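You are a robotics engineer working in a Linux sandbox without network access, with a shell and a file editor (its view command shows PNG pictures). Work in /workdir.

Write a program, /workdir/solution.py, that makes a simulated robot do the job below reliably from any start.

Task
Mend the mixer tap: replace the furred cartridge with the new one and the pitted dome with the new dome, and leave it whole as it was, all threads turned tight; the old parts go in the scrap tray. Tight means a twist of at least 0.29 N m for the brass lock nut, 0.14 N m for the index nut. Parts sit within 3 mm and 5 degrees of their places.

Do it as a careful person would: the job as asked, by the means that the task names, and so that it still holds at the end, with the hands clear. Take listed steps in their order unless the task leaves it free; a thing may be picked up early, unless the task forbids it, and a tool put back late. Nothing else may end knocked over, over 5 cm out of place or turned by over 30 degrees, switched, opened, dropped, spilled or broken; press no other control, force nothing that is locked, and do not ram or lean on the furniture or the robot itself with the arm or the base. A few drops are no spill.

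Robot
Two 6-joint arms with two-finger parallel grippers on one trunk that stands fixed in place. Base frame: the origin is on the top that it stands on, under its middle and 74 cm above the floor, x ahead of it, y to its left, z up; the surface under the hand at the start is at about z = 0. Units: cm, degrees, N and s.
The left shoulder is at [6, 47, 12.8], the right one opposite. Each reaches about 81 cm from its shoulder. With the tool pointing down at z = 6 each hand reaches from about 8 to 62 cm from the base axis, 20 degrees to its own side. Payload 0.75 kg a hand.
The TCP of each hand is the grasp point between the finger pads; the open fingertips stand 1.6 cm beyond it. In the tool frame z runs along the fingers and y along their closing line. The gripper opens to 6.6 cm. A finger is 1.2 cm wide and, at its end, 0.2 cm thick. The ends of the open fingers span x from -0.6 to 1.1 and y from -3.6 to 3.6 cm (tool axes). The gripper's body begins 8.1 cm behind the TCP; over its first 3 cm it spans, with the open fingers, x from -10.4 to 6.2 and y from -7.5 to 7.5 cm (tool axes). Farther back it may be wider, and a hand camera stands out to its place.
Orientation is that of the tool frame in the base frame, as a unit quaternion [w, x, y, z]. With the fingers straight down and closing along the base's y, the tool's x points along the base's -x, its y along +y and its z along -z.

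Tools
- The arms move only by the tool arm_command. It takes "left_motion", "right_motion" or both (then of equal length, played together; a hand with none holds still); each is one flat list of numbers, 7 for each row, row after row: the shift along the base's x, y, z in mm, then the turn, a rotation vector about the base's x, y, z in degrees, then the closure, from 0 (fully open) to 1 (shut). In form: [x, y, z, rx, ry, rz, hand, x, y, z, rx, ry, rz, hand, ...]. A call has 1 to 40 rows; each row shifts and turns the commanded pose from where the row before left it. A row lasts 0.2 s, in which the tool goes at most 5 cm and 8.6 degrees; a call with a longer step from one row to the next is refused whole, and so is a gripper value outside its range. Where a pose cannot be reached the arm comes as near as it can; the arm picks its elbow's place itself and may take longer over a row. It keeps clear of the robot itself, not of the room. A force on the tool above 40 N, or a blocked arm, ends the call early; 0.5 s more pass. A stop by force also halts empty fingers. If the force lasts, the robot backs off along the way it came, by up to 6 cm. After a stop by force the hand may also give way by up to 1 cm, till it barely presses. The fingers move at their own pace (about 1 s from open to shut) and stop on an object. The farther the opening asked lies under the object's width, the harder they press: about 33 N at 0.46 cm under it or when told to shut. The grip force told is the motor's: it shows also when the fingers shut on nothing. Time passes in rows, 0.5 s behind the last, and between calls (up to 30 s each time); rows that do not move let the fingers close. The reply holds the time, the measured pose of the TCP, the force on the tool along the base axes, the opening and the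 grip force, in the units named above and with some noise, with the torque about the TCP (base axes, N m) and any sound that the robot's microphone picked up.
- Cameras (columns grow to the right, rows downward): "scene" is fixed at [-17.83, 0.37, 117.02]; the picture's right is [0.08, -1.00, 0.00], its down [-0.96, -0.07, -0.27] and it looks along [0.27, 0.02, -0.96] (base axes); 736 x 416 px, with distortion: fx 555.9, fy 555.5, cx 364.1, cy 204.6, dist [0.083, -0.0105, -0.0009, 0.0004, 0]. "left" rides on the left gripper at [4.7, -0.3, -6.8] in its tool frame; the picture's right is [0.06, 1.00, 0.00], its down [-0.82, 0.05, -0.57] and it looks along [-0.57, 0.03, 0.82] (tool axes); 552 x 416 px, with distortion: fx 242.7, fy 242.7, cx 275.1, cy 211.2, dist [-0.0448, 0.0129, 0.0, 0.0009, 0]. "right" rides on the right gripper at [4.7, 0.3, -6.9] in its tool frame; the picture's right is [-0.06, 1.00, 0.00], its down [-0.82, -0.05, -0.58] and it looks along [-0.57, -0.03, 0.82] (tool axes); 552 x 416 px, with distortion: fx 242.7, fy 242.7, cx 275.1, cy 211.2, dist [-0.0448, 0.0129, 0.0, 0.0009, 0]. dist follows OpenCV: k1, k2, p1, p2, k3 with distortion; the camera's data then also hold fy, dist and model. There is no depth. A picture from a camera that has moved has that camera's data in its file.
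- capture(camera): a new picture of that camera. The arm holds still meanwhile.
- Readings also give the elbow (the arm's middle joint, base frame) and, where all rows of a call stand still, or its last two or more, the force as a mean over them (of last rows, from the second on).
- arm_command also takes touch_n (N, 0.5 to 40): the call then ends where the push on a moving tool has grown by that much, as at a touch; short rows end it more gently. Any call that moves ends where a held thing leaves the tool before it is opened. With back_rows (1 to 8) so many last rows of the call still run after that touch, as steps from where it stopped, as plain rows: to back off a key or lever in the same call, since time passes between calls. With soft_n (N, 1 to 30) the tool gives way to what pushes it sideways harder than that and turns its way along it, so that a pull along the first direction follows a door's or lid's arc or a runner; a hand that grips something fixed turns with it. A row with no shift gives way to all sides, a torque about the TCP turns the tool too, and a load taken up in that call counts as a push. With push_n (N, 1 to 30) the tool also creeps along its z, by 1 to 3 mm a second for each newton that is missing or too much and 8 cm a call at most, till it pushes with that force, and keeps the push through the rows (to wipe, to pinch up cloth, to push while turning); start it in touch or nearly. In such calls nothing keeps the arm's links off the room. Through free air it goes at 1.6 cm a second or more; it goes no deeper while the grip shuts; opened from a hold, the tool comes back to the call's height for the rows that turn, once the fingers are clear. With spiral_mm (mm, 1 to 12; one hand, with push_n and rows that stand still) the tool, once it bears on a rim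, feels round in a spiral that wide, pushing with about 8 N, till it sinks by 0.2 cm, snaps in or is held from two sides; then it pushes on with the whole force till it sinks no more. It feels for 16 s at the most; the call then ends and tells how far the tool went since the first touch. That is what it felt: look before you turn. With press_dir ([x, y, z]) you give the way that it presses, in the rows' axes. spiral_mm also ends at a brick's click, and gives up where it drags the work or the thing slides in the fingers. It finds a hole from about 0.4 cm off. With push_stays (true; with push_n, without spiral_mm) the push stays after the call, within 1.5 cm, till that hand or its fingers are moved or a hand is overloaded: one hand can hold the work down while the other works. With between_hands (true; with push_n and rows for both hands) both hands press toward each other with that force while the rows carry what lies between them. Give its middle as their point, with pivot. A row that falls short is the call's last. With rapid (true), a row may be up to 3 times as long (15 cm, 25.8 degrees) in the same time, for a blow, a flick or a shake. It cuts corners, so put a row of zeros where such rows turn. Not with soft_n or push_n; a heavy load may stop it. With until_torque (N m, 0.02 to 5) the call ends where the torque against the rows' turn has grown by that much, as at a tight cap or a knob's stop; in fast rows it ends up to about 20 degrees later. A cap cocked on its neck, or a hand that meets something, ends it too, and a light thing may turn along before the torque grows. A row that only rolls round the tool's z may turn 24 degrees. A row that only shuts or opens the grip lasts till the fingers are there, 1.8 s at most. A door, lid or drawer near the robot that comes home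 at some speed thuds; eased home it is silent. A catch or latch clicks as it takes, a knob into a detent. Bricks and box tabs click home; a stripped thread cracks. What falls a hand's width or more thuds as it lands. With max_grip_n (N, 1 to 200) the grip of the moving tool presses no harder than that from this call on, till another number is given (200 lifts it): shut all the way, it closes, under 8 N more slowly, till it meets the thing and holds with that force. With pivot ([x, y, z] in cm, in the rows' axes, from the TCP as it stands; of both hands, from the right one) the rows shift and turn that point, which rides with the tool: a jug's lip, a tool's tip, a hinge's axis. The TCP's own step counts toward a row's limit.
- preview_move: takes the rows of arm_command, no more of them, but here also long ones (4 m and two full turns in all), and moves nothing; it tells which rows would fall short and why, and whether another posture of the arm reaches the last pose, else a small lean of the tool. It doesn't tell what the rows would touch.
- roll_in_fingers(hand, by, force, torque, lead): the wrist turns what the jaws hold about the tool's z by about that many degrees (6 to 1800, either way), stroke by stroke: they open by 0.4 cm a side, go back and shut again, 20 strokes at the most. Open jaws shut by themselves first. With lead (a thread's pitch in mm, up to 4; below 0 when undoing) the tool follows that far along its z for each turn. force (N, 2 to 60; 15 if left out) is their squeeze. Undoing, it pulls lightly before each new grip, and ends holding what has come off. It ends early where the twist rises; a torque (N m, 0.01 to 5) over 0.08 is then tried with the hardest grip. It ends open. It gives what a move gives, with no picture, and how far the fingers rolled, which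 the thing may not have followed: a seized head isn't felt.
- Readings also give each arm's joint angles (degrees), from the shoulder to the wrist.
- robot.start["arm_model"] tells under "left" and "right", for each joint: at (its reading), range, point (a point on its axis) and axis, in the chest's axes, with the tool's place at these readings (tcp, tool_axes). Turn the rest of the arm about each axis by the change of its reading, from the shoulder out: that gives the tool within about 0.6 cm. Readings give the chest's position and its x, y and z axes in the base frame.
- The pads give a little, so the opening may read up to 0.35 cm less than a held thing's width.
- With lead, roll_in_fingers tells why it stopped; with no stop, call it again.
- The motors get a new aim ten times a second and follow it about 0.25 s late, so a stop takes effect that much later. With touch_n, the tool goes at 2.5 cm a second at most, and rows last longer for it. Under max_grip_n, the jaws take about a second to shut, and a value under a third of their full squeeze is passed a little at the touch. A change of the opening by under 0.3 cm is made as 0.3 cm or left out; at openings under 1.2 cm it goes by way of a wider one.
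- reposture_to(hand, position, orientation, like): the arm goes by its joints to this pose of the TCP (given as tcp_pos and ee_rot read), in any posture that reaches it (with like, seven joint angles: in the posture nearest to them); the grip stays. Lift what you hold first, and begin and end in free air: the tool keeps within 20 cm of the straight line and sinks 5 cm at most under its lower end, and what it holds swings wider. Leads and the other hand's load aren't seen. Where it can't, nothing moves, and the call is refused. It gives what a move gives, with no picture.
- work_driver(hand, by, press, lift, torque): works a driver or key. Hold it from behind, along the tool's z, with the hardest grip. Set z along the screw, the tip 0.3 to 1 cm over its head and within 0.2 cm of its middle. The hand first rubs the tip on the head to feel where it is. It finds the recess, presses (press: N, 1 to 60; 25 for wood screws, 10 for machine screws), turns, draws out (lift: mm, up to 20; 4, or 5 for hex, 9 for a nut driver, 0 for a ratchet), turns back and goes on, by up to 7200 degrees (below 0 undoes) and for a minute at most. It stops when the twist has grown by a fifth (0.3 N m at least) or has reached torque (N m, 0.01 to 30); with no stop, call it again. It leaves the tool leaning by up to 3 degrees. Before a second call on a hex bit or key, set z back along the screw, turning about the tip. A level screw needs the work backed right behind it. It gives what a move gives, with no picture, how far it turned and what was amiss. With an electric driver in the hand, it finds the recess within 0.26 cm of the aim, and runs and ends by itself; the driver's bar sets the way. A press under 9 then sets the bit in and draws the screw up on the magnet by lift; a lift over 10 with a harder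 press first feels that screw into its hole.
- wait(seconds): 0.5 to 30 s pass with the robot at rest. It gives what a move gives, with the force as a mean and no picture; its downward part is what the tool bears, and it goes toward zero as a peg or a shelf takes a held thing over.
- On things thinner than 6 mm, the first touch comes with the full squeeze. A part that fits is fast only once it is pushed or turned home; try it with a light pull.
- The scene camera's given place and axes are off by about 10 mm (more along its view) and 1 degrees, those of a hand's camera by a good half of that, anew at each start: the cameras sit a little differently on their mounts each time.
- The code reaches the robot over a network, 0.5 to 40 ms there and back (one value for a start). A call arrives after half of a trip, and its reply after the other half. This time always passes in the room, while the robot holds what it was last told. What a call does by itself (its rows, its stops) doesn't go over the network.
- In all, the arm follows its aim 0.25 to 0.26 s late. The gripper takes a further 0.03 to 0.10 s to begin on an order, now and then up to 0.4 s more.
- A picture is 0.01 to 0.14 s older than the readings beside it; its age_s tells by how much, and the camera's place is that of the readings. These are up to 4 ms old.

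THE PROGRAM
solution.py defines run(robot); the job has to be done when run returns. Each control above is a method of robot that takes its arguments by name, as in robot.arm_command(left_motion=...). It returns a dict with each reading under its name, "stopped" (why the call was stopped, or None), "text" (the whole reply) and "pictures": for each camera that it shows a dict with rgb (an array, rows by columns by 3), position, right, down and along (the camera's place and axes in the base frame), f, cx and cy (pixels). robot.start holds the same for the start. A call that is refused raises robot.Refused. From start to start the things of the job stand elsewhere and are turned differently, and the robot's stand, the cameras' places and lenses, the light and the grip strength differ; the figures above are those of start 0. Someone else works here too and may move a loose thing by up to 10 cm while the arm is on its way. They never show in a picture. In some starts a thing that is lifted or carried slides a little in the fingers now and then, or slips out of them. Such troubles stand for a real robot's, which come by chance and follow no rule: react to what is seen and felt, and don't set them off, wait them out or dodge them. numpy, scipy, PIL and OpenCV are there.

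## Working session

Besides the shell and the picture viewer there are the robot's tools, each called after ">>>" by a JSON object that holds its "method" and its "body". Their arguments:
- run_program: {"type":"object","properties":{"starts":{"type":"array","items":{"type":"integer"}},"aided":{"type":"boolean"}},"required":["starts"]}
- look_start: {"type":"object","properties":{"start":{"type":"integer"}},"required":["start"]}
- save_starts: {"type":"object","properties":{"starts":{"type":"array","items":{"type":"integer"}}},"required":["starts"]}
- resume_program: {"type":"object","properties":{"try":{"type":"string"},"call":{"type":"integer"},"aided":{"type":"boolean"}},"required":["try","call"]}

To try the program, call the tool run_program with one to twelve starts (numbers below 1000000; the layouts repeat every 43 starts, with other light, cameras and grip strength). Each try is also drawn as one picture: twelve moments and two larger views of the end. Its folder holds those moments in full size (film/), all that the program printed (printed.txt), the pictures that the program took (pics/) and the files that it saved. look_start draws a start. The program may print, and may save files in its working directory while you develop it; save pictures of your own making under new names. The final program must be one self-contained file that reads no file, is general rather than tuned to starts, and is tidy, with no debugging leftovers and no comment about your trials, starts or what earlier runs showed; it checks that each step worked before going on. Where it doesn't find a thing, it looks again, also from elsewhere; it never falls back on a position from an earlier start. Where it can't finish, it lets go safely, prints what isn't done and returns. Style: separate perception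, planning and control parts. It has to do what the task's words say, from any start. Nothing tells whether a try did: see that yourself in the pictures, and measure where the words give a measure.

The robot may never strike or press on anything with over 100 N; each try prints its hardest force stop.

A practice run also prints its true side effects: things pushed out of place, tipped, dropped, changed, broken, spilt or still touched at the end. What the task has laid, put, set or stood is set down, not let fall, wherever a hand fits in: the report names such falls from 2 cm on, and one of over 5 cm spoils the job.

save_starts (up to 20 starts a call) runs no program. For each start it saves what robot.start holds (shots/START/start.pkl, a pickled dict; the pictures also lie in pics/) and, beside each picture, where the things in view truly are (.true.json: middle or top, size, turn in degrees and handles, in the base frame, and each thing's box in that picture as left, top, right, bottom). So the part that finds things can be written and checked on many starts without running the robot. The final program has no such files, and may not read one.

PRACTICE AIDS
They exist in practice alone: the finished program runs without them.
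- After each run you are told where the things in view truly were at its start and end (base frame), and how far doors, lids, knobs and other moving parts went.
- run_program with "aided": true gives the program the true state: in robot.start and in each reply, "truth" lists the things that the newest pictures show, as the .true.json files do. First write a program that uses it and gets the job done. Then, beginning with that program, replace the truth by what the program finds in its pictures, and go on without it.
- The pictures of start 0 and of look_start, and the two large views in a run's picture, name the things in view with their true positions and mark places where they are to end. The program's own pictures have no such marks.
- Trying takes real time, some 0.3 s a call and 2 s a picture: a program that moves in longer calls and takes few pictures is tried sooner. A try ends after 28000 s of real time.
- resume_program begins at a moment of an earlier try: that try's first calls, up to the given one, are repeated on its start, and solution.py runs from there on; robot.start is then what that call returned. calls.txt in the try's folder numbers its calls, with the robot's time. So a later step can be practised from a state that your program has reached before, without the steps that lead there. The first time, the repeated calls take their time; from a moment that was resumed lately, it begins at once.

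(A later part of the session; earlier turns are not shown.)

```bash
cd /workdir/dev && sed -n 1,420p p1_see.py
```

```text
# ======================================================================================
# Perception
# ======================================================================================


def ramp(values, low, high):
    return np.clip((values - low) / (high - low), 0.0, 1.0)


def sample(image, pixels):
    """The image at these pixels, interpolated; 0 outside it. An image of bytes reads from 0 to 1."""
    flat = np.asarray(pixels, np.float32).reshape(-1, 2)
    width = 1024
    padded = np.resize(flat, (-(-max(len(flat), 1) // width) * width, 2)).reshape(-1, width, 2)
    values = cv2.remap(image, padded, None, cv2.INTER_LINEAR, borderMode=cv2.BORDER_CONSTANT, borderValue=0)
    values = values.reshape(-1, *image.shape[2:])[:len(flat)].reshape(*np.shape(pixels)[:-1], *image.shape[2:])
    return values / np.float32(255) if image.dtype == np.uint8 else values


def square_grid(reach, step):
    side = np.arange(-int(reach / step), int(reach / step) + 1) * step
    return np.stack(np.meshgrid(side, side), -1)


def level_grid(reach, step):
    return np.pad(square_grid(reach, step), ((0, 0), (0, 0), (0, 1)))


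class View:
    """A picture with its camera: colours relative to the wooden top, and the run of its edges."""

    def __init__(self, rgb, lens, camera, covered=(), joints=None):
        self.lens, self.camera, self.joints = lens, camera, joints
        self.rgb = cv2.GaussianBlur(np.ascontiguousarray(rgb, np.uint8), (0, 0), 0.7)
        mask = np.full(rgb.shape[:2], 255, np.uint8)
        for polygon in covered:
            cv2.fillPoly(mask, [np.round(polygon).astype(np.int32)], 0)
        self.open = cv2.erode(mask, np.ones((7, 7), np.uint8), borderValue=0)
        tone = np.log(self.rgb + np.float32(8))
        self.paints = self._paints(tone)
        dx, dy = (cv2.Sobel(tone, cv2.CV_32F, *order, scale=1 / 8) for order in ((1, 0), (0, 1)))
        run = np.stack([(dx * dx - dy * dy).mean(2), (2 * dx * dy).mean(2), (dx * dx + dy * dy).mean(2)], -1)
        run = cv2.GaussianBlur(run, (0, 0), 0.7)
        self.grain = run[..., :2] / (run[..., 2:] + 0.05 ** 2) * (self.open[..., None] > 0)

    def _paints(self, tone):
        blue, green = tone[..., 2] - tone[..., 0], tone[..., 1] - tone[..., 0]
        wood = (blue > -1.1) & (blue < -0.45) & (np.abs(green - 0.38 * blue) < 0.1) & (self.open > 0)
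        wood_blue, wood_green = (np.median(blue[wood]), np.median(green[wood])) if wood.sum() > 500 else (-0.73, -0.28)
        self.blueness = cool = blue - wood_blue
        tint = green - wood_green - 0.42 * cool
        paints = {
            "wood": ramp(np.abs(cool), 0.33, 0.23) * ramp(np.abs(tint), 0.10, 0.05),
            "grey": ramp(cool, 0.18, 0.33) * ramp(cool, 1.05, 0.85) * ramp(np.abs(tint), 0.16, 0.10),
            "blue": ramp(cool, 0.8, 1.05) * ramp(tint, -0.25, -0.12),
            "red": ramp(tint, -0.12, -0.25),
            "green": ramp(tint, 0.04, 0.11) * ramp(cool, 0.12, 0.3) * ramp(cool, 1.1, 0.9),
            "brass": ramp(tint, 0.05, 0.12) * ramp(cool, 0.2, 0.0),
        }
        light = tone.mean(2)
        paints["white"] = paints["grey"] * ramp(light - np.median(light[wood] if wood.any() else light), -0.2, 0.0)
        return {name: (paint * self.open).astype(np.uint8) for name, paint in paints.items()}

    def pixels(self, points):
        local = self.camera.to_local(points)
        return np.where(local[..., 2:] > 1.0, self.lens.project(local), -1e4)

    def on_level(self, pixels, z):
        """Where the rays through these pixels meet the level z."""
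        rays = self.lens.rays(pixels) @ self.camera.R.T
        return self.camera.p + rays * ((z - self.camera.p[2]) / np.minimum(rays[:, 2], -1e-3))[:, None]

    def shows(self, paint, points):
        return sample(self.paints[paint], self.pixels(points))

    def sees(self, points):
        return sample(self.open, self.pixels(points))

    def edges_near(self, pixels, normals, reach):
        """The strongest edge across each normal: its place, and whether there is one."""
        steps = np.arange(-reach - 0.75, reach + 0.76, 0.25)
        colours = sample(self.rgb, pixels[:, None] + normals[:, None] * steps[:, None])
        contrast = np.linalg.norm(colours[:, 6:] - colours[:, :-6], axis=2)
        contrast = cv2.GaussianBlur(contrast, (5, 1), 0)
        best = contrast.argmax(1)
        found = (best > 0) & (best < contrast.shape[1] - 1) & (contrast.max(1) > 0.035) & (sample(self.open, pixels) > 0.9)
        return pixels + normals * steps[3:-3][best][:, None], found


class Shape:
    """A turned part standing on z = 0. A row of its profile, from the foot to the top's middle,
    is (radius, height, whether a rim shows there, the paint up to the next row). `bars` are
    further straight edges."""

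    SPACING = 0.2

    def __init__(self, profile, bars=()):
        corners = np.array([row[:2] for row in profile], float)
        self.radii, self.heights = corners.T
        self.radius, self.height = self.radii.max(), self.heights.max()
        self.face = self.heights[self.radii > 0.5 * self.radius].max()
        self.bars = np.array(bars, float)
        self.size = max(self.height, 2 * self.radius)
        self.angle_step = min(45.0 / self.size, 10.0)  # fine enough for a search
        steps = np.diff(corners, axis=0)
        normals = np.vstack([[0, -1], unit(steps[:, ::-1] * [1, -1]), [0, 1]])
        self.rings = [(self._ring(r, z, self.SPACING), rim, normals[k:k + 2]) for k, (r, z, rim, _) in enumerate(profile) if r > 0]
        self.walls = np.array([(*point, -step[0] / step[1]) for corner, step in zip(corners, steps) if step[1] > 0.3
                               for point in self._along(corner, step, self.SPACING)])
        patches = {}
        for corner, step, normal, (_, _, _, paint) in zip(corners, steps, normals[1:], profile):
            for r, z in self._along(corner, step, 0.3 * self.radius) if paint else ():
                ring = self._ring(r, z, 0.3 * self.radius)
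                patches.setdefault(paint, []).append(np.c_[ring, unit(ring * [1, 1, 0]) * normal[0] + UP * normal[1]])
        self.patches = {paint: np.hsplit(np.vstack(rings), 2) for paint, rings in patches.items()}

    @staticmethod
    def _along(first, step, spacing):
        count = int(np.linalg.norm(step) / spacing) + 1
        return first + step * (np.arange(count)[:, None] + 0.5) / count

    @staticmethod
    def _ring(radius, z, spacing):
        count = max(8, int(2 * np.pi * radius / spacing))
        angles = 2 * np.pi * (np.arange(count) + 0.5) / count
        return np.c_[radius * np.cos(angles), radius * np.sin(angles), np.full(count, z)]

    def in_sight(self, points, eye):
        """Which of these points of the part it doesn't hide itself."""
        way = points[:, None] + unit(eye - points)[:, None] * np.geomspace(0.1, 8, 14)[:, None]
        outer = np.interp(way[..., 2], self.heights + np.arange(len(self.heights)) * 1e-6, self.radii, 0, 0)
        return ~(np.linalg.norm(way[..., :2], axis=2) < outer - 0.03).any(1)

    def painted(self, eye):
        """For each paint that faces `eye`, the points that show it."""
        painted = {}
        for paint, (points, normals) in self.patches.items():
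            shown = self.in_sight(points, eye) & ((unit(eye - points) * normals).sum(1) > 0.4)
            if shown.mean() > 0.2:
                painted[paint] = points[shown]
        return painted

    def outline(self, eye):
        """Points of the edges that show from `eye`, and the edges' directions there."""
        points, runs = [], []
        for ring, rim, normals in self.rings:
            sight = eye - ring
            facing = np.c_[(sight[:, :2] * unit(ring[:, :2])).sum(1), sight[:, 2]] @ normals.T > 0
            points.append(ring[rim | (facing[:, 0] != facing[:, 1])])
            runs.append(np.cross(UP, points[-1]))
        r, z, slope = self.walls.T
        cosine = (r + slope * (z - eye[2])) / max(np.linalg.norm(eye[:2]), 1e-3)
        grazed = np.abs(cosine) < 1
        for side in (1, -1):
            angle = np.arctan2(eye[1], eye[0]) + side * np.arccos(cosine[grazed])
            outward = np.c_[np.cos(angle), np.sin(angle)]
            points.append(np.c_[outward * r[grazed, None], z[grazed]])
            runs.append(np.cross(np.c_[outward, slope[grazed]], points[-1] - eye))
        for first, last in self.bars:
            points.append(self._along(first, last - first, self.SPACING))
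            runs.append(np.tile(last - first, (len(points[-1]), 1)))
        points, runs = np.vstack(points), unit(np.vstack(runs))
        shown = self.in_sight(points, eye)
        return points[shown], runs[shown]


def shoulder(radius, height, rounding, paint, steps=3):
    """Profile rows of a rounded edge, from the wall to just short of the top face."""
    return [(radius - rounding * (1 - np.cos(a)), height - rounding * (1 - np.sin(a)), False, paint)
            for a in np.arange(steps) * np.pi / 2 / steps]


def dome_shape(wall, top):
    return Shape([(2.55, 0, True, None), (2.78, 0, True, wall), *shoulder(2.78, 4.4, 1.2, top, 5),
                  (1.58, 4.4, False, top), (1.3, 4.4, True, None)])


def cartridge_shape(head, stem):
    return Shape([(1.75, 0, True, None), (1.75, 2.85, bool(head), head), (1.75, 5.05, False, head), (1.6, 5.2, False, head),
                  (1.2, 5.2, False, head), (1.2, 6.3, False, head), (1.1, 6.4, False, head), (0.46, 6.4, True, stem),
                  (0.46, 8.3, False, stem), (0.22, 8.45, False, stem), (0.22, 10.0, False, None)])


class Part:
    """A part of the tap: how high its foot sits on the tap, and where and how wide it is gripped."""

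    def __init__(self, name, shape, seat, grip, width):
        self.name, self.shape, self.seat, self.grip, self.width = name, shape, seat, grip, width
        self.opening = min(MAX_OPENING, width + 1.7)


INDEX_NUT = Part("index nut", Shape([
    (0.3, 0, True, None), (1.2, 0, True, None), *shoulder(1.2, 1.6, 0.3, None, 2), (0.9, 1.6, True, "red"),
    (0.65, 1.6, True, None), (0.48, 1.6, True, "blue"), (0, 1.6, False, None)]), seat=19.7, grip=2.0, width=2.3)
LEVER = Part("lever", Shape([
    (0.5, 0, True, None), (2.18, 0, True, None), *shoulder(2.18, 2.4, 0.4, None, 2), (1.85, 2.4, True, "grey"),
    (0.3, 2.4, True, None)], bars=[[(2.5, y, 2.1), (9, y, 3.3)] for y in (1, -1)]), seat=17.3, grip=2.0, width=4.34)
LOCK_NUT = Part("lock nut", Shape([
    (2.0, 0, True, None), (2.36, 0, True, None), (2.36, 3.3, True, "brass"), (1.35, 3.3, True, None)]),
    seat=13.0, grip=2.7, width=4.7)
OLD_DOME = Part("pitted dome", dome_shape("green", "green"), seat=12.9, grip=3.0, width=5.35)
NEW_DOME = Part("new dome", dome_shape(None, "grey"), seat=12.9, grip=3.0, width=5.35)
OLD_CARTRIDGE = Part("furred cartridge", cartridge_shape(None, "brass"), seat=10.6, grip=5.5, width=3.37)
NEW_CARTRIDGE = Part("new cartridge", cartridge_shape("blue", None), seat=10.6, grip=5.5, width=3.37)
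TAP_BODY = Shape([(2.7, 0, False, None), (2.7, 12.9, True, None), (2.0, 12.9, False, "brass"), (2.0, 13.9, True, "brass"),
                  (1.8, 13.9, True, None)])
MAST_FOOT = Shape([(5.1, 0, True, "grey"), (5.1, 4.2, True, "grey"), (4.5, 4.2, False, None), (3.6, 4.2, False, None),
                   (3.6, 7.0, False, None)])
MAST_PLACE = np.array([-0.2, 0.0, 0.0])
BOARD_HEIGHT, BOARD_HALF, SPOUT_HEADING = 4.3, np.array([4.5, 7.8]), 120.0
TRAY_FLOOR, TRAY_RIM, TRAY_HALF = 0.4, 2.5, 6.2

Sighting = namedtuple("Sighting", "pose score")


def standing(point, yaw=0.0):
    return Pose(np.array(point, float), turn(UP * yaw))


def resting(shape, spot, attitude):
    """The pose of a part that rests on an end or on its side, with its middle over `spot`."""
    axis = attitude[:, 2]
    height = shape.radius if abs(axis[2]) < 0.5 else shape.height / 2
    return Pose(spot + UP * height - axis * shape.height / 2, attitude)


def drawn(view, shape, pose):
    """The part's outline at `pose`: points in its own frame, their pixels and the normals there."""
    points, runs = shape.outline(pose.to_local(view.camera.p))
    pixels = view.pixels(pose.to_world(points))
    along = view.pixels(pose.to_world(points + 0.01 * runs)) - pixels
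    along /= np.linalg.norm(along, axis=1, keepdims=True) + 1e-9
    return points, pixels, np.c_[along[:, 1], -along[:, 0]]


def edge_match(view, pixels, normals):
    """How well the picture's edges run along an outline; leading axes of `pixels` are hypotheses."""
    doubled = np.c_[normals[:, 0] ** 2 - normals[:, 1] ** 2, 2 * normals[:, 0] * normals[:, 1]]
    seen = np.maximum(sample(view.open, pixels).sum(-1), 0.6 * len(normals) + 1)
    return (sample(view.grain, pixels) * doubled).sum((-1, -2)) / seen


def paint_share(view, paint, points):
    """How much of these points shows the paint; leading axes of `points` are hypotheses."""
    pixels = view.pixels(points)
    seen = np.maximum(sample(view.open, pixels).sum(-1), 0.6 * points.shape[-2] + 1e-3)
    return sample(view.paints[paint], pixels).sum(-1) / seen


def judge(view, shape, pose):
    """From 0 to 1: how well both the outline and the colours of the part show at `pose`."""
    painted = shape.painted(pose.to_local(view.camera.p))
    colour = min((paint_share(view, paint, pose.to_world(points)) for paint, points in painted.items()), default=1.0)
    return float(max(edge_match(view, *drawn(view, shape, pose)[1:]), 0.0) * ramp(colour, 0.1, 0.55))


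def align(view, shape, pose, reach, depth):
    """Shift the part across the line of sight, and by up to `depth` along it, to the best match."""
    _, pixels, normals = drawn(view, shape, pose)
    middle = view.camera.to_local(pose.to_world(UP * shape.face))
    centre, distance = view.lens.project(middle), np.linalg.norm(middle)
    reach *= view.lens.f / max(middle[2], 3.0)
    shifts = square_grid(reach + 1.5, max(1.2, reach / 12)).reshape(-1, 2)
    steps = min(int(depth / distance / 0.035), 10)
    best = (-1.0, 1.0, np.zeros(2))
    for scale in 1 + 0.035 * np.arange(-steps, steps + 1):
        scores = edge_match(view, centre + (pixels - centre) / scale + shifts[:, None], normals)
        if scores.max() > best[0]:
            best = (scores.max(), scale, shifts[scores.argmax()])
    moved = unit(view.lens.rays(centre + best[2])[0]) * distance * best[1]
    return pose.shifted(view.camera.R @ (moved - middle))


def spin(views, shape, pose, reach=180.0):
    """Turn the part about its own axis to where its bars match best."""
    poses = [Pose(pose.p, pose.R @ turn(UP * angle)) for angle in np.arange(-reach, reach, 1.5)]
    points = np.vstack([np.linspace(first, last, 20) for first, last in shape.bars])
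    runs = np.repeat(shape.bars[:, 1] - shape.bars[:, 0], 20, axis=0)
    inside = np.linspace(*shape.bars.mean(0), 20)

    def match(view, turned):
        pixels = view.pixels(turned.to_world(points))
        along = view.pixels(turned.to_world(points + 1e-3 * runs)) - pixels
        normals = along[:, ::-1] * [1, -1] / (np.linalg.norm(along, axis=1, keepdims=True) + 1e-9)
        return edge_match(view, pixels, normals) + paint_share(view, "grey", turned.to_world(inside))

    return max(poses, key=lambda turned: sum(match(view, turned) for view in views))


def refine(views, shape, pose, prior, spread):
    """Fit the outline to the edges. `spread`: how far the place and the turn may lie from `prior`."""
    spread = np.maximum(np.asarray(spread, float), 1e-3)
    middle = UP * shape.face

    def moved(x):
        rotation = turn(x[3:]) @ pose.R
        return Pose(pose.to_world(middle) + x[:3] - rotation @ middle, rotation)

    def misfit(x):
        now = moved(x)
        gaps = np.concatenate([((view.pixels(now.to_world(points)) - edges) * normals).sum(1)
                               for view, points, edges, normals in pairs])
        stray = np.r_[now.to_world(middle) - prior.to_world(middle), rotvec_of(now.R @ prior.R.T)] / spread
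        return np.r_[np.sign(gaps) * np.sqrt(np.log1p((gaps / 0.7) ** 2)) * 0.7, stray]

    x = np.zeros(6)
    for reach in (3.0, 2.0, 1.5):
        pairs = []
        for view in views:
            points, pixels, normals = drawn(view, shape, moved(x))
            edges, found = view.edges_near(pixels, normals, reach)
            pairs.append((view, points[found], edges[found], normals[found]))
        x = least_squares(misfit, x, x_scale=np.minimum(spread, [0.3, 0.3, 0.3, 3, 3, 3]), max_nfev=12).x
    return moved(x)


def colour_seeds(view, shape, near, reach, count):
    """Places around `near`, on its level, where the part's colours stand out from their surroundings."""
    places = level_grid(reach, 0.25 * shape.radius) + near.p
    shown = view.sees(places + near.R[:, 2] * shape.face) > 0
    turned = Pose(np.zeros(3), near.R)
    around = turned.to_world([level(a) * 1.6 * shape.radius + UP * shape.face for a in range(0, 360, 30)])
    contrast = np.zeros(places.shape[:2], np.float32)
    for paint, (points, _) in shape.patches.items():
        points = turned.to_world(points[::len(points) // 40 + 1])
        scores = [paint_share(view, paint, some + points) - 0.6 * paint_share(view, paint, some + around)
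                  for some in np.array_split(places[shown][:, None], shown.sum() // 2000 + 1)]
        contrast[shown] += np.concatenate(scores) / len(shape.patches)
    peaks = np.argwhere((contrast >= cv2.dilate(contrast, np.ones((5, 5), np.uint8))) & (contrast > 0.15))
    peaks = sorted(map(tuple, peaks), key=lambda peak: -contrast[peak])[:count]
    return [Pose(places[peak], near.R) for peak in peaks]


def find(view, shape, near, reach, depth=0.3, count=6):
    """Sightings of a part within `reach` of the pose `near` and `depth` of its level, the best first."""
    sightings = []
    for seed in colour_seeds(view, shape, near, reach, count):
        pose = align(view, shape, seed, 0.3 * shape.radius, depth)
        if len(shape.bars):
            pose = spin([view], shape, pose)
        spread = [3, 3, depth / 2, 0, 0, 10 if len(shape.bars) else 0]
        pose = refine([view], shape, pose, Pose(seed.p, pose.R), spread)
        sightings.append(Sighting(pose, judge(view, shape, pose)))
    return sorted(sightings, key=lambda sighting: -sighting.score)


def find_held(view, shape, expected):
    """A sighting of the held part, in a frame at the fingers whose x is level and whose y is their closing line.

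    The part may have slid across that line or tipped about it."""
    slides = np.array([(x, 0, z) for x in np.arange(-1.2, 1.21, 0.1) for z in np.arange(-1.8, 1.0, 0.14)])
    swivel = 10 if len(shape.bars) else 0
    options = []
    for tilt in (0, 4, -4, 9, -9, 15, -15):
        pose = Pose(np.zeros(3), turn([0, tilt, 0])) @ Pose(expected.p * [1, 0, 1], expected.R)
        for _ in range(2 if swivel else 1):
            points, _, normals = drawn(view, shape, pose)
            matches = edge_match(view, view.pixels(pose.to_world(points) + slides[:, None]), normals)
            pose = pose.shifted(slides[matches.argmax()])
            if swivel:
                pose = spin([view], shape, pose, 15.0)
        pose = refine([view], shape, pose, pose, [1, 0.1, 1, 0.5, 1.5, swivel])
        options.append((Sighting(pose, judge(view, shape, pose)), abs(tilt)))
    return max(options, key=lambda option: option[0].score - 0.006 * option[1])[0]


def find_on_tap(view, shape, seat, rise):
    """The best sighting of a part on the tap's axis, at most `rise` above its seat."""
    poses = [seat.shifted(UP * z) for z in np.arange(0.0, rise + 0.01, 0.3)]
    if len(shape.bars):
        poses = [spin([view], shape, pose, 9.0) for pose in poses]
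    poses = sorted(poses, key=lambda pose: -judge(view, shape, pose))[:4]
    fits = [refine([view], shape, pose, pose, [0.08, 0.08, 0.3, 0, 0, 5 if len(shape.bars) else 0]) for pose in poses]
    return max((Sighting(pose, judge(view, shape, pose)) for pose in fits), key=lambda sighting: sighting.score)


def best_fit(views, shape, poses, shifts, spread):
    """The best sighting in all views together, from trying each of these poses with each of these shifts."""
    options = []
    for pose in poses:
        matches = 0.0
        for view in views:
            points, _, normals = (some[::3] for some in drawn(view, shape, pose))
            matches += edge_match(view, view.pixels(pose.to_world(points) + shifts[:, None]), normals)
        options.append((matches.max(), pose.shifted(shifts[matches.argmax()])))
    sightings = []
    for _, pose in sorted(options, key=lambda option: -option[0])[:6]:
        pose = spin(views, shape, pose) if len(shape.bars) else pose
        for _ in range(2):
            pose = refine(views, shape, pose, pose, spread)
        sightings.append(Sighting(pose, np.mean([judge(view, shape, pose) for view in views])))
    return max(sightings, key=lambda sighting: sighting.score)


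def find_leaning(views, shape, seat, rise):
    """The best sighting of a part that may lean on the tap, at most `rise` above its seat."""
    step = shape.angle_step
    tilts = [(x, y, 0) for x, y in square_grid(5 * step, step).reshape(-1, 2) if np.hypot(x, y) < 5.1 * step]
    shifts = np.vstack([level_grid(1.0, 0.2).reshape(-1, 3) + UP * z for z in np.arange(0, rise, 0.2)])
    return best_fit(views, shape, [Pose(seat.p, turn(tilt) @ seat.R) for tilt in tilts], shifts,
                    [0.5, 0.5, 0.5, step, step, 5 if len(shape.bars) else 0])


def find_fallen(views, shape, spot):
    """The pose of a part that covers `spot`, upright, on its side or upside down; or None."""
    shifts = level_grid(shape.size / 2 + (2.6 if len(shape.bars) else 0.6), 0.2).reshape(-1, 3)
    sightings = []
    for tip in (0, 175) if len(shape.bars) else (0, 90, 180):
        pointed = tip == 90 or len(shape.bars)
        yaws = np.arange(0, 360, shape.angle_step) if pointed else [0]
        poses = [resting(shape, spot, turn(UP * yaw) @ turn([0, -tip, 0])) for yaw in yaws]
        sightings.append(best_fit(views, shape, poses, shifts, [0.5, 0.5, 0.2, 0, 0, 5 if pointed else 0]))
    best = max(sightings, key=lambda sighting: sighting.score + (0.0 if leans(sighting.pose) else 0.1))
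    return best.pose if best.score > 0.52 / np.sqrt(shape.size) else None  # a short outline may match by chance


def find_covered(views, vacant, height):
    """The middles of the patches among the `vacant` places where all views show something at this height."""
```

```bash
cd /workdir/dev && sed -n 420,580p p1_see.py && cat p3_arm.py
```

```text
    """The middles of the patches among the `vacant` places where all views show something at this height."""
    step = 0.3
    low, high = vacant.min(0), vacant.max(0)
    places = level_grid((high - low).max() / 2, step) + at_height((low + high) / 2, height)
    seen = np.sum([view.sees(places) > 0.9 for view in views], 0) >= 2
    free = np.max([view.shows(paint, places) for view in views for paint in ("wood", "red")], 0) > 0.5
    covered = seen & ~free & (cKDTree(vacant[:, :2]).query(places[..., :2])[0] < 0.75)
    count, labels = cv2.connectedComponents(covered.astype(np.uint8))
    patches = [places[labels == label] for label in range(1, count)]
    return [patch.mean(0) for patch in patches if len(patch) * step ** 2 > 0.5]


def spot_is_bare(view, shape, pose):
    grid = level_grid(shape.radius + 1.5, 0.4)
    disc = grid[np.linalg.norm(grid, axis=2) < shape.radius + 1.5]
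    return paint_share(view, "wood", pose.to_world(disc)) > 0.93


def find_tray(views, near, reach):
    """The red tray's pose, or None unless the pictures show all of its rim."""
    step = 0.25
    places = level_grid(reach, step) + at_height(near, TRAY_RIM)
    red, wood = (np.max([view.shows(paint, places) for view in views], 0) > 0.5 for paint in ("red", "wood"))
    unseen = np.max([view.sees(places) for view in views], 0) < 0.5
    count, labels, stats, _ = cv2.connectedComponentsWithStats(cv2.dilate((red & ~wood).astype(np.uint8), None))
    if count < 2:
        return None
    tray = (labels == 1 + stats[1:, cv2.CC_STAT_AREA].argmax()) & red & ~wood
    centre, sides, angle = cv2.minAreaRect(places[tray][:, :2].astype(np.float32))
    cut_off = cv2.dilate(tray.astype(np.uint8), None)[unseen].sum() * step > 12
    if cut_off or min(sides) < 2 * TRAY_HALF - 0.5 or max(sides) > 2 * TRAY_HALF + 4:
        return None
    return standing((*centre, 0), angle + (90 if sides[1] > sides[0] else 0))


def finger_shadows(lens, mount, opening):
    """The two parts of a hand camera's picture that the fingers cover."""
    shadows = []
    for side in (1, -1):
        corners = np.array([[-2.7, 0.6, -5.4], [-0.1, 0, 1.6], [0.9, 0, 1.6], [0.9, 0.2, 1.55], [1.85, 2.3, -3.2]])
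        pixels = lens.project(mount.to_local((corners + [0, opening / 2, 0]) * [1, side, 1]))
        heel = pixels[1] + unit(pixels[0] - pixels[1]) * 900
        shadows.append(np.vstack([heel, pixels[1:], pixels[-1] + [[side * 25, -22], [side * 900, -60], [side * 900, 900]]]))
    return shadows


class Calibration:
    """Finds an arm's errors, and the tap's place, from pictures of the fingers and of the tap."""

    FINGER_EDGES = [([0.886, 0.198, 1.54], [1.83, 2.285, -3.2], np.linspace(0.03, 0.7, 14), 1),
                    ([0.856, 0.007, 1.596], [-0.074, -0.007, 1.565], np.linspace(0.25, 0.75, 5), -1),
                    ([-0.097, -0.006, 1.608], [-2.647, 0.709, -5.373], np.linspace(0.02, 0.9, 16), -1)]
    SCREWS = np.array([[x, y, BOARD_HEIGHT] for x in (3.4, -3.4) for y in (6.6, -6.6)])
    SPREAD = np.array([1.5, 1, 1, 3, 2, 3, 0.6, 0.5, 0.6, 0.4, 0.4, 0.4])

    def __init__(self, model):
        self.model = model
        self.finger_marks, self.marks = None, []
        self.tap, self.tap_guess, self.tap_spread = np.zeros(3), np.zeros(3), np.ones(3)

    def expect_tap(self, pose, spread, yaw_spread):
        self.tap = np.r_[pose.p[:2], heading(pose.R[:, 0])]
        self.tap_guess, self.tap_spread = self.tap.copy(), np.array([spread, spread, yaw_spread])

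    def tap_pose(self, tap=None):
        x, y, yaw = self.tap if tap is None else tap
        return standing((x, y, 0), yaw)

    def _finger_outline(self, mount, opening):
        """Pixels along the fingers' edges, and the outward normals there."""
        points, runs = [], []
        for side, (first, last, shares, outward) in itertools.product((1, -1), self.FINGER_EDGES):
            run = np.subtract(last, first)
            points.append((first + run * shares[:, None] + [0, opening / 2, 0]) * [1, side, 1])
            runs.append(np.tile(run * [1, side, 1] * side * outward * 1e-3, (len(shares), 1)))
        points, runs = np.vstack(points), np.vstack(runs)
        pixels = self.model.lens.project(mount.to_local(points))
        along = unit(self.model.lens.project(mount.to_local(points + runs)) - pixels)
        return pixels, along[:, ::-1] * [1, -1]

    def fit_fingers(self, rgb, opening):
        """Place the camera on the hand by the fingers' edges; returns the share of them that fits."""
        grey = cv2.GaussianBlur(rgb.astype(np.float32).mean(2), (0, 0), 0.7)
        tone, mount = np.log(grey + 15), self.model.given_mount

        def contrast(shift):
            pixels, normals = self._finger_outline(mount.shifted(shift), opening)
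            return np.clip(sample(tone, pixels + 4 * normals) - sample(tone, pixels - 4 * normals), -0.2, 0.7).mean()

        shifts = itertools.product(np.linspace(-1.8, 1.8, 19), np.linspace(-1.4, 1.4, 15), np.linspace(-2, 2, 11))
        self.model.errors[6:] = np.r_[max(shifts, key=contrast), 0, 0, 0]
        for reach in (9, 4, 2):
            pixels, normals = self._finger_outline(self.model.mount(), opening)
            across = pixels[:, None] + normals[:, None] * np.arange(-reach, reach + 0.01, 0.1)[:, None]
            rise = sample(grey, across + normals[:, None]) - sample(grey, across - normals[:, None])
            best = rise.argmax(1)
            inside = np.all((pixels > 12) & (pixels < np.array(grey.shape[::-1]) - 12), axis=1)
            found = (best > 0) & (best < rise.shape[1] - 1) & (rise.max(1) > 15) & inside
            self.finger_marks = (opening, across[np.arange(len(best)), best], normals, found)
            self.solve()
        return float(np.sum(np.abs(self._finger_misfit(self.model.errors)) < 1.0) / inside.sum())

    def _finger_misfit(self, errors):
        opening, edges, normals, found = self.finger_marks
        return ((self._finger_outline(self.model.mount(errors), opening)[0] - edges) * normals).sum(1)[found]

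    def _mark_misfit(self, errors, tap):
        gaps = [self.model.lens.project(self.model.camera(joints, errors).to_local(self.tap_pose(tap).to_world(points))) - pixels
                for joints, points, pixels in self.marks]
        return np.vstack([np.zeros((0, 2)), *gaps])

    def solve(self):
        def misfit(x):
            return np.r_[x[:12] / self.SPREAD, (x[12:] - self.tap_guess) / self.tap_spread,
                         self._finger_misfit(x[:12]), 2 * self._mark_misfit(x[:12], x[12:]).ravel()]

        x = least_squares(misfit, np.r_[self.model.errors, self.tap], loss="soft_l1", f_scale=1.5, max_nfev=25).x
        self.model.errors, self.tap = x[:12], x[12:]

    def _screws_in(self, view, reach):
        """The board's screws that show near their expected places: points of the tap, and pixels."""
        blobs = cv2.GaussianBlur(view.blueness, (0, 0), 1.4) - cv2.GaussianBlur(view.blueness, (0, 0), 4)
        around = 8 * np.array([level(a)[:2] for a in range(0, 360, 30)])
        marks = []
        for point, pixel in zip(self.SCREWS, view.pixels(self.tap_pose().to_world(self.SCREWS))):
            window = np.round(pixel) + square_grid(reach, 1.0).reshape(-1, 2)
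            peak = window[sample(blobs, window).argmax()]
            top, sides = sample(blobs, peak[None])[0], sample(blobs, peak + np.array([[[-1, 0], [1, 0]], [[0, -1], [0, 1]]]))
            if top > max(0.08, sides.max()) and sample(view.paints["wood"], peak + around).min() > 0.4:
                marks.append((point, peak + (sides[:, 0] - sides[:, 1]) / (2 * (sides.sum(1) - 2 * top))))
        return marks

    def fit_tap(self, views, shape, height, reach, screws):
        """Fit to the tap's topmost part, whose foot is at `height`, and to the screws within so many pixels."""
        self.marks = []
        for view in views:
            view.camera = self.model.camera(view.joints)
            marks = self._screws_in(view, screws) if screws else []
            for seen in find(view, shape, self.tap_pose().shifted(UP * height), reach, depth=0.6 * reach, count=2)[:1]:
                if seen.score > 0.25:
                    marks.append((UP * (height + shape.face), view.pixels(seen.pose.to_world(UP * shape.face))))
            if marks:
                self.marks.append((view.joints, *map(np.array, zip(*marks))))
        self.solve()
        for view in views:
            view.camera = self.model.camera(view.joints)

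    def quality(self):
        """How many marks fit to within a pixel."""
        return int(np.sum(np.linalg.norm(self._mark_misfit(self.model.errors, self.tap), axis=1) < 1.0))

    def swing(self, angle):
        """Turn the whole calibrated frame about the shoulder, which pictures of the tap leave open."""
        pivot = at_height(self.model.chain.shoulder, 0)
        self.model.errors[0] += angle
        self.tap = np.r_[(turn(UP * angle) @ (self.tap_pose().p - pivot) + pivot)[:2], self.tap[2] + angle]


# ======================================================================================
# Control
# ======================================================================================


class Arm:
    """Moves one arm in the calibrated frame.

    A joint follows its aim only outside a window of friction and sag. The arm keeps track of
    the aim, learns the edges of each window, and aims past the goal by the edge it moves on.
    """

    WINDOWS = [[-0.3, -1.7, -1.1, -0.12, -0.25, -0.4], [0.25, -0.5, 0.1, 0.12, 0.1, 0.35]]
    GIVE = np.array([0.18, 0.18, 0.17, 2.0, 2.0, 2.0])  # degrees for each N m
    ROWS_PER_CALL = 40

    def __init__(self, robot, side, model):
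        self.robot, self.side, self.model, self.chain = robot, side, model, model.chain
        self.edges = np.array(self.WINDOWS)
        self.held, self.heard = None, []
        self._read(robot.start)
        self.closure = float(np.clip(1 - self.width / MAX_OPENING, 0, 1))
        self.aim, self.anchored = self.q + self.edges.mean(0), False

    # --- readings ---

    def _read(self, reply):
        self.heard += [sound for line in reply["text"].splitlines() if line.startswith("heard:")
                       for sound in line[6:].replace(",", " ").split()]
        self.q = self.chain.joints_in(reply)
        self.width = reply[self.side + "_grip_width"]
        self.force = np.array(reply[self.side + "_wrist_force"])
        self.torque = np.array(reply[self.side + "_wrist_torque"])

    @property
    def pose(self):
        return self.model.tool(self.q)

    @property
    def twist(self):
        """The torque that the hand exerts about its own axis, joint friction included."""
        return float(-self.torque @ self.chain.forward(self.q).R[:, 2])

    def steady_twist(self):
        readings = [self.twist]
        for _ in range(2):
            self.rest(1)
            readings.append(self.twist)
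        return float(np.mean(readings))

    def _call(self, name, **arguments):
        """Returns False where the robot ended the call early and dropped its aim."""
        try:
            reply = getattr(self.robot, name)(**arguments)
        except self.robot.Refused as refusal:
            self.aim, self.anchored = self.q + self.edges.mean(0), False
            raise Trouble(f"the robot refused a move ({refusal})") from None
        self._read(reply)
        complete = not reply["stopped"] and "commanded pose is now" not in reply["text"]
        if not complete:
            self.aim, self.anchored = self.q.copy(), False
        if self.held is not None and self.width < self.held - 0.45:
            self.held = None
            raise Trouble("the part left the fingers")
        return complete

    def _send(self, rows, **options):
        for first in range(0, len(rows), self.ROWS_PER_CALL):
            motion = [float(v) for row in rows[first:first + self.ROWS_PER_CALL] for v in (*row, self.closure)]
            if not self._call("arm_command", **{self.side + "_motion": motion}, **options):
                return False
        return True

    def _follow(self, aims, **options):
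        """Lead the aim through these joint angles, one row each where the row limits allow."""
        rows, q, pose = [], self.aim, self.chain.forward(self.aim)
        for aim in aims:
            end = self.chain.forward(aim)
            parts = int(max(np.linalg.norm(end.p - pose.p) / 4.5, np.linalg.norm(rotvec_of(end.R @ pose.R.T)) / 8.2)) + 1
            for k in range(1, parts + 1):
                step = self.chain.forward(q + (aim - q) * k / parts)
                rows.append(np.r_[(step.p - pose.p) * 10, rotvec_of(step.R @ pose.R.T)])
                pose = step
            q = aim
        self.aim = np.array(q)
        return self._send(rows, **options)

    def anchor(self):
        """In free air: give the robot an absolute aim, so that it is known exactly again."""
        self.edges = np.array(self.WINDOWS)
        self.edges[:, 1] += 0.03 * (45 - np.linalg.norm((self.pose.p - self.chain.shoulder)[:2]))
        aim = self.q + self.edges.mean(0)
        aim[2] = max(aim[2], Chain.STRAIGHT_ELBOW)
        pose = self.chain.forward(aim)
        x, y, z, w = Rotation.from_matrix(pose.R).as_quat()
        self.aim, self.anchored = aim, True
        self._call("reposture_to", hand=self.side, position=[float(v) for v in pose.p],
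                   orientation=[float(v) for v in (w, x, y, z)], like=[float(v) for v in np.insert(aim * self.chain.signs, 2, 0.0)])

    # --- moves ---

    def travel(self, path, learn=True, **options):
        """Run through these joint readings, each joint aimed on the edge that it moves on."""
        lag, last, aims = self.aim - self.q, self.q, []
        ways = np.zeros(6)
        for q in path:
            moving = np.abs(q - last) > 0.04
            if not aims:
                moving &= np.abs(path[min(2, len(path) - 1)] - last) > 0.07
            ways = np.where(moving, np.sign(q - last), ways)
            lag = np.where(moving, np.where(ways > 0, self.edges[1], self.edges[0]), lag)
            if not aims:
                aims.append(last + lag)
            last = np.where(moving, q, last)
            aims.append(last + lag)
        before = self.q
        complete = self._follow(aims, **options)
        if complete and learn:
            self._learn(ways, self.q - before)
        return complete

    def _learn(self, ways, moved):
        lag = self.aim - self.q
        for joint in np.flatnonzero(ways):
            side = int(ways[joint] > 0)
            change = np.clip(lag[joint] - self.edges[side, joint], -0.8, 0.8)
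            if abs(moved[joint]) > 0.1 or change * ways[joint] > 0:
                self.edges[side, joint] += 0.7 * change
            if abs(moved[joint]) > 4 and joint in (1, 2):
                self.edges[1 - side, joint] += 0.5 * change

    def glide(self, goal, step=3.0, **options):
        """Move the tool to `goal` along a straight line, `step` cm to a row."""
        path = self.model.line(self.q, goal, step)
        if path is None:
            raise Trouble("a pose is out of reach")
        return self.travel(path, **options)

    def error(self, goal, point=(0, 0, 0)):
        return goal.to_world(point) - self.pose.to_world(point)

    def settle(self, goal, point=(0, 0, 0), within=0.04, tries=8):
        """Bring a point of the tool to where it is at `goal`; the last bit with the wrist alone."""
        for _ in range(tries):
            error = self.error(goal, point)
            lean = np.linalg.norm(rotvec_of(goal.R @ self.pose.R.T)[:2])
            if np.linalg.norm(error[:2]) > max(0.3, within) or abs(error[2]) > 0.25 or lean > 1.2:
                self.glide(goal, step=1.0)
            elif np.linalg.norm(error[:2]) > within:
                self.nudge(error, point)
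            else:
                return True
        return np.linalg.norm(self.error(goal, point)[:2]) < 2 * within

    def nudge(self, shift, point=(0, 0, 0)):
        """Shift a point of the tool sideways by a little, with the two light wrist joints."""
        pose, points, axes = self.chain.links(self.q + self.model.offsets)
        jacobian = np.cross(axes[3:5], pose.to_world(point) - points[3:5])[:, :2].T
        q = self.q.copy()
        q[3:5] += np.clip(np.degrees(np.linalg.lstsq(jacobian, shift[:2], rcond=None)[0]), -1.5, 1.5)
        return self.travel([q])

    def lean(self, goal, force):
        """Aim at `goal` while the tool also presses down with about `force` (below 0: pulls up)."""
        q = self.chain.inverse(goal, self.q + self.model.offsets)
        if q is None:
            raise Trouble("a pose is out of reach")
        pose, points, axes = self.chain.links(q)
        torques = np.cross(axes, (pose.p - points) / 100) @ (-UP * force)
        q -= self.model.offsets
        way = np.clip((q - self.q) / 0.1 + torques / 2, -1, 1)
        lag = self.edges.mean(0) + way * (self.edges[1] - self.edges[0]) / 2
        self.anchored = False
        return self._follow([(self.aim + q + lag + self.GIVE * torques) / 2, q + lag + self.GIVE * torques])

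    def slide(self, goal, limit, step=0.3, until=None):
        """Go straight down or up to `goal` with at most `limit` N, or `until` that sound; returns the shortfall."""
        way = np.sign(goal.p[2] - self.pose.p[2])
        force = 0.0
        for _ in range(80):
            z, before = self.pose.p[2], self.q
            left = (goal.p[2] - z) * way
            if left < 0.05 or until in self.heard:
                break
            ahead = min(step, left)
            self.lean(Pose(at_height(goal.p, z + way * ahead), goal.R), -way * force)
            gone = (self.pose.p[2] - z) * way
            if gone < 0.15 * ahead + 0.01 and (-way * self.force[2] - 3.0 > limit or force > 1.6 * limit):
                break
            if force == 0 and gone > 0.8 * ahead:
                self._learn(np.sign(self.q - before) * (np.abs(self.q - before) > 0.15), self.q - before)
            elif gone > ahead + 0.3:
                force = 0.0
            else:
                force = max(0.0, force + np.clip(3.0 * (1 - gone / ahead), -8.0, 0.25 * limit + 0.5))
        return (goal.p[2] - self.pose.p[2]) * way

    def relax(self):
        """Stop pressing or pulling."""
        self._follow([(self.aim + self.q + self.edges.mean(0)) / 2, self.q + self.edges.mean(0)])

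    def press(self, shift, step=0.25):
        """Move the aim itself, which sets the force on whatever the tool bears against."""
        pose, rows = self.chain.forward(self.aim), int(np.linalg.norm(shift) / step) + 1
        aims = [self.aim]
        for k in range(1, rows + 1):
            aims.append(self.chain.inverse(pose.shifted(np.asarray(shift) * k / rows), aims[-1]))
            if aims[-1] is None:
                raise Trouble("a pose is out of reach")
        self.anchored = False
        return self._follow(aims[1:])

    def roll(self, angle, step=23.5):
        """Turn about the tool's own axis; positive is clockwise as the hand sees it."""
        rows = int(np.ceil(abs(angle) / step))
        axis = self.chain.forward(self.aim).R[:, 2]
        self.aim = self.aim + np.r_[np.zeros(5), angle]
        return self._send([np.r_[0, 0, 0, axis * angle / rows]] * rows)

    def rest(self, rows=3):
        return self._send([np.zeros(6)] * rows)

    def open(self, width=MAX_OPENING):
        self.held, self.closure = None, float(np.clip(1 - width / MAX_OPENING, 0, 1))
        self.rest(1)

    def close(self, force):
        """Shut the fingers on a thing; returns its width."""
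        self.held, self.closure = None, 1.0
        self._send([np.zeros(6)], max_grip_n=force)
        return self.width
```

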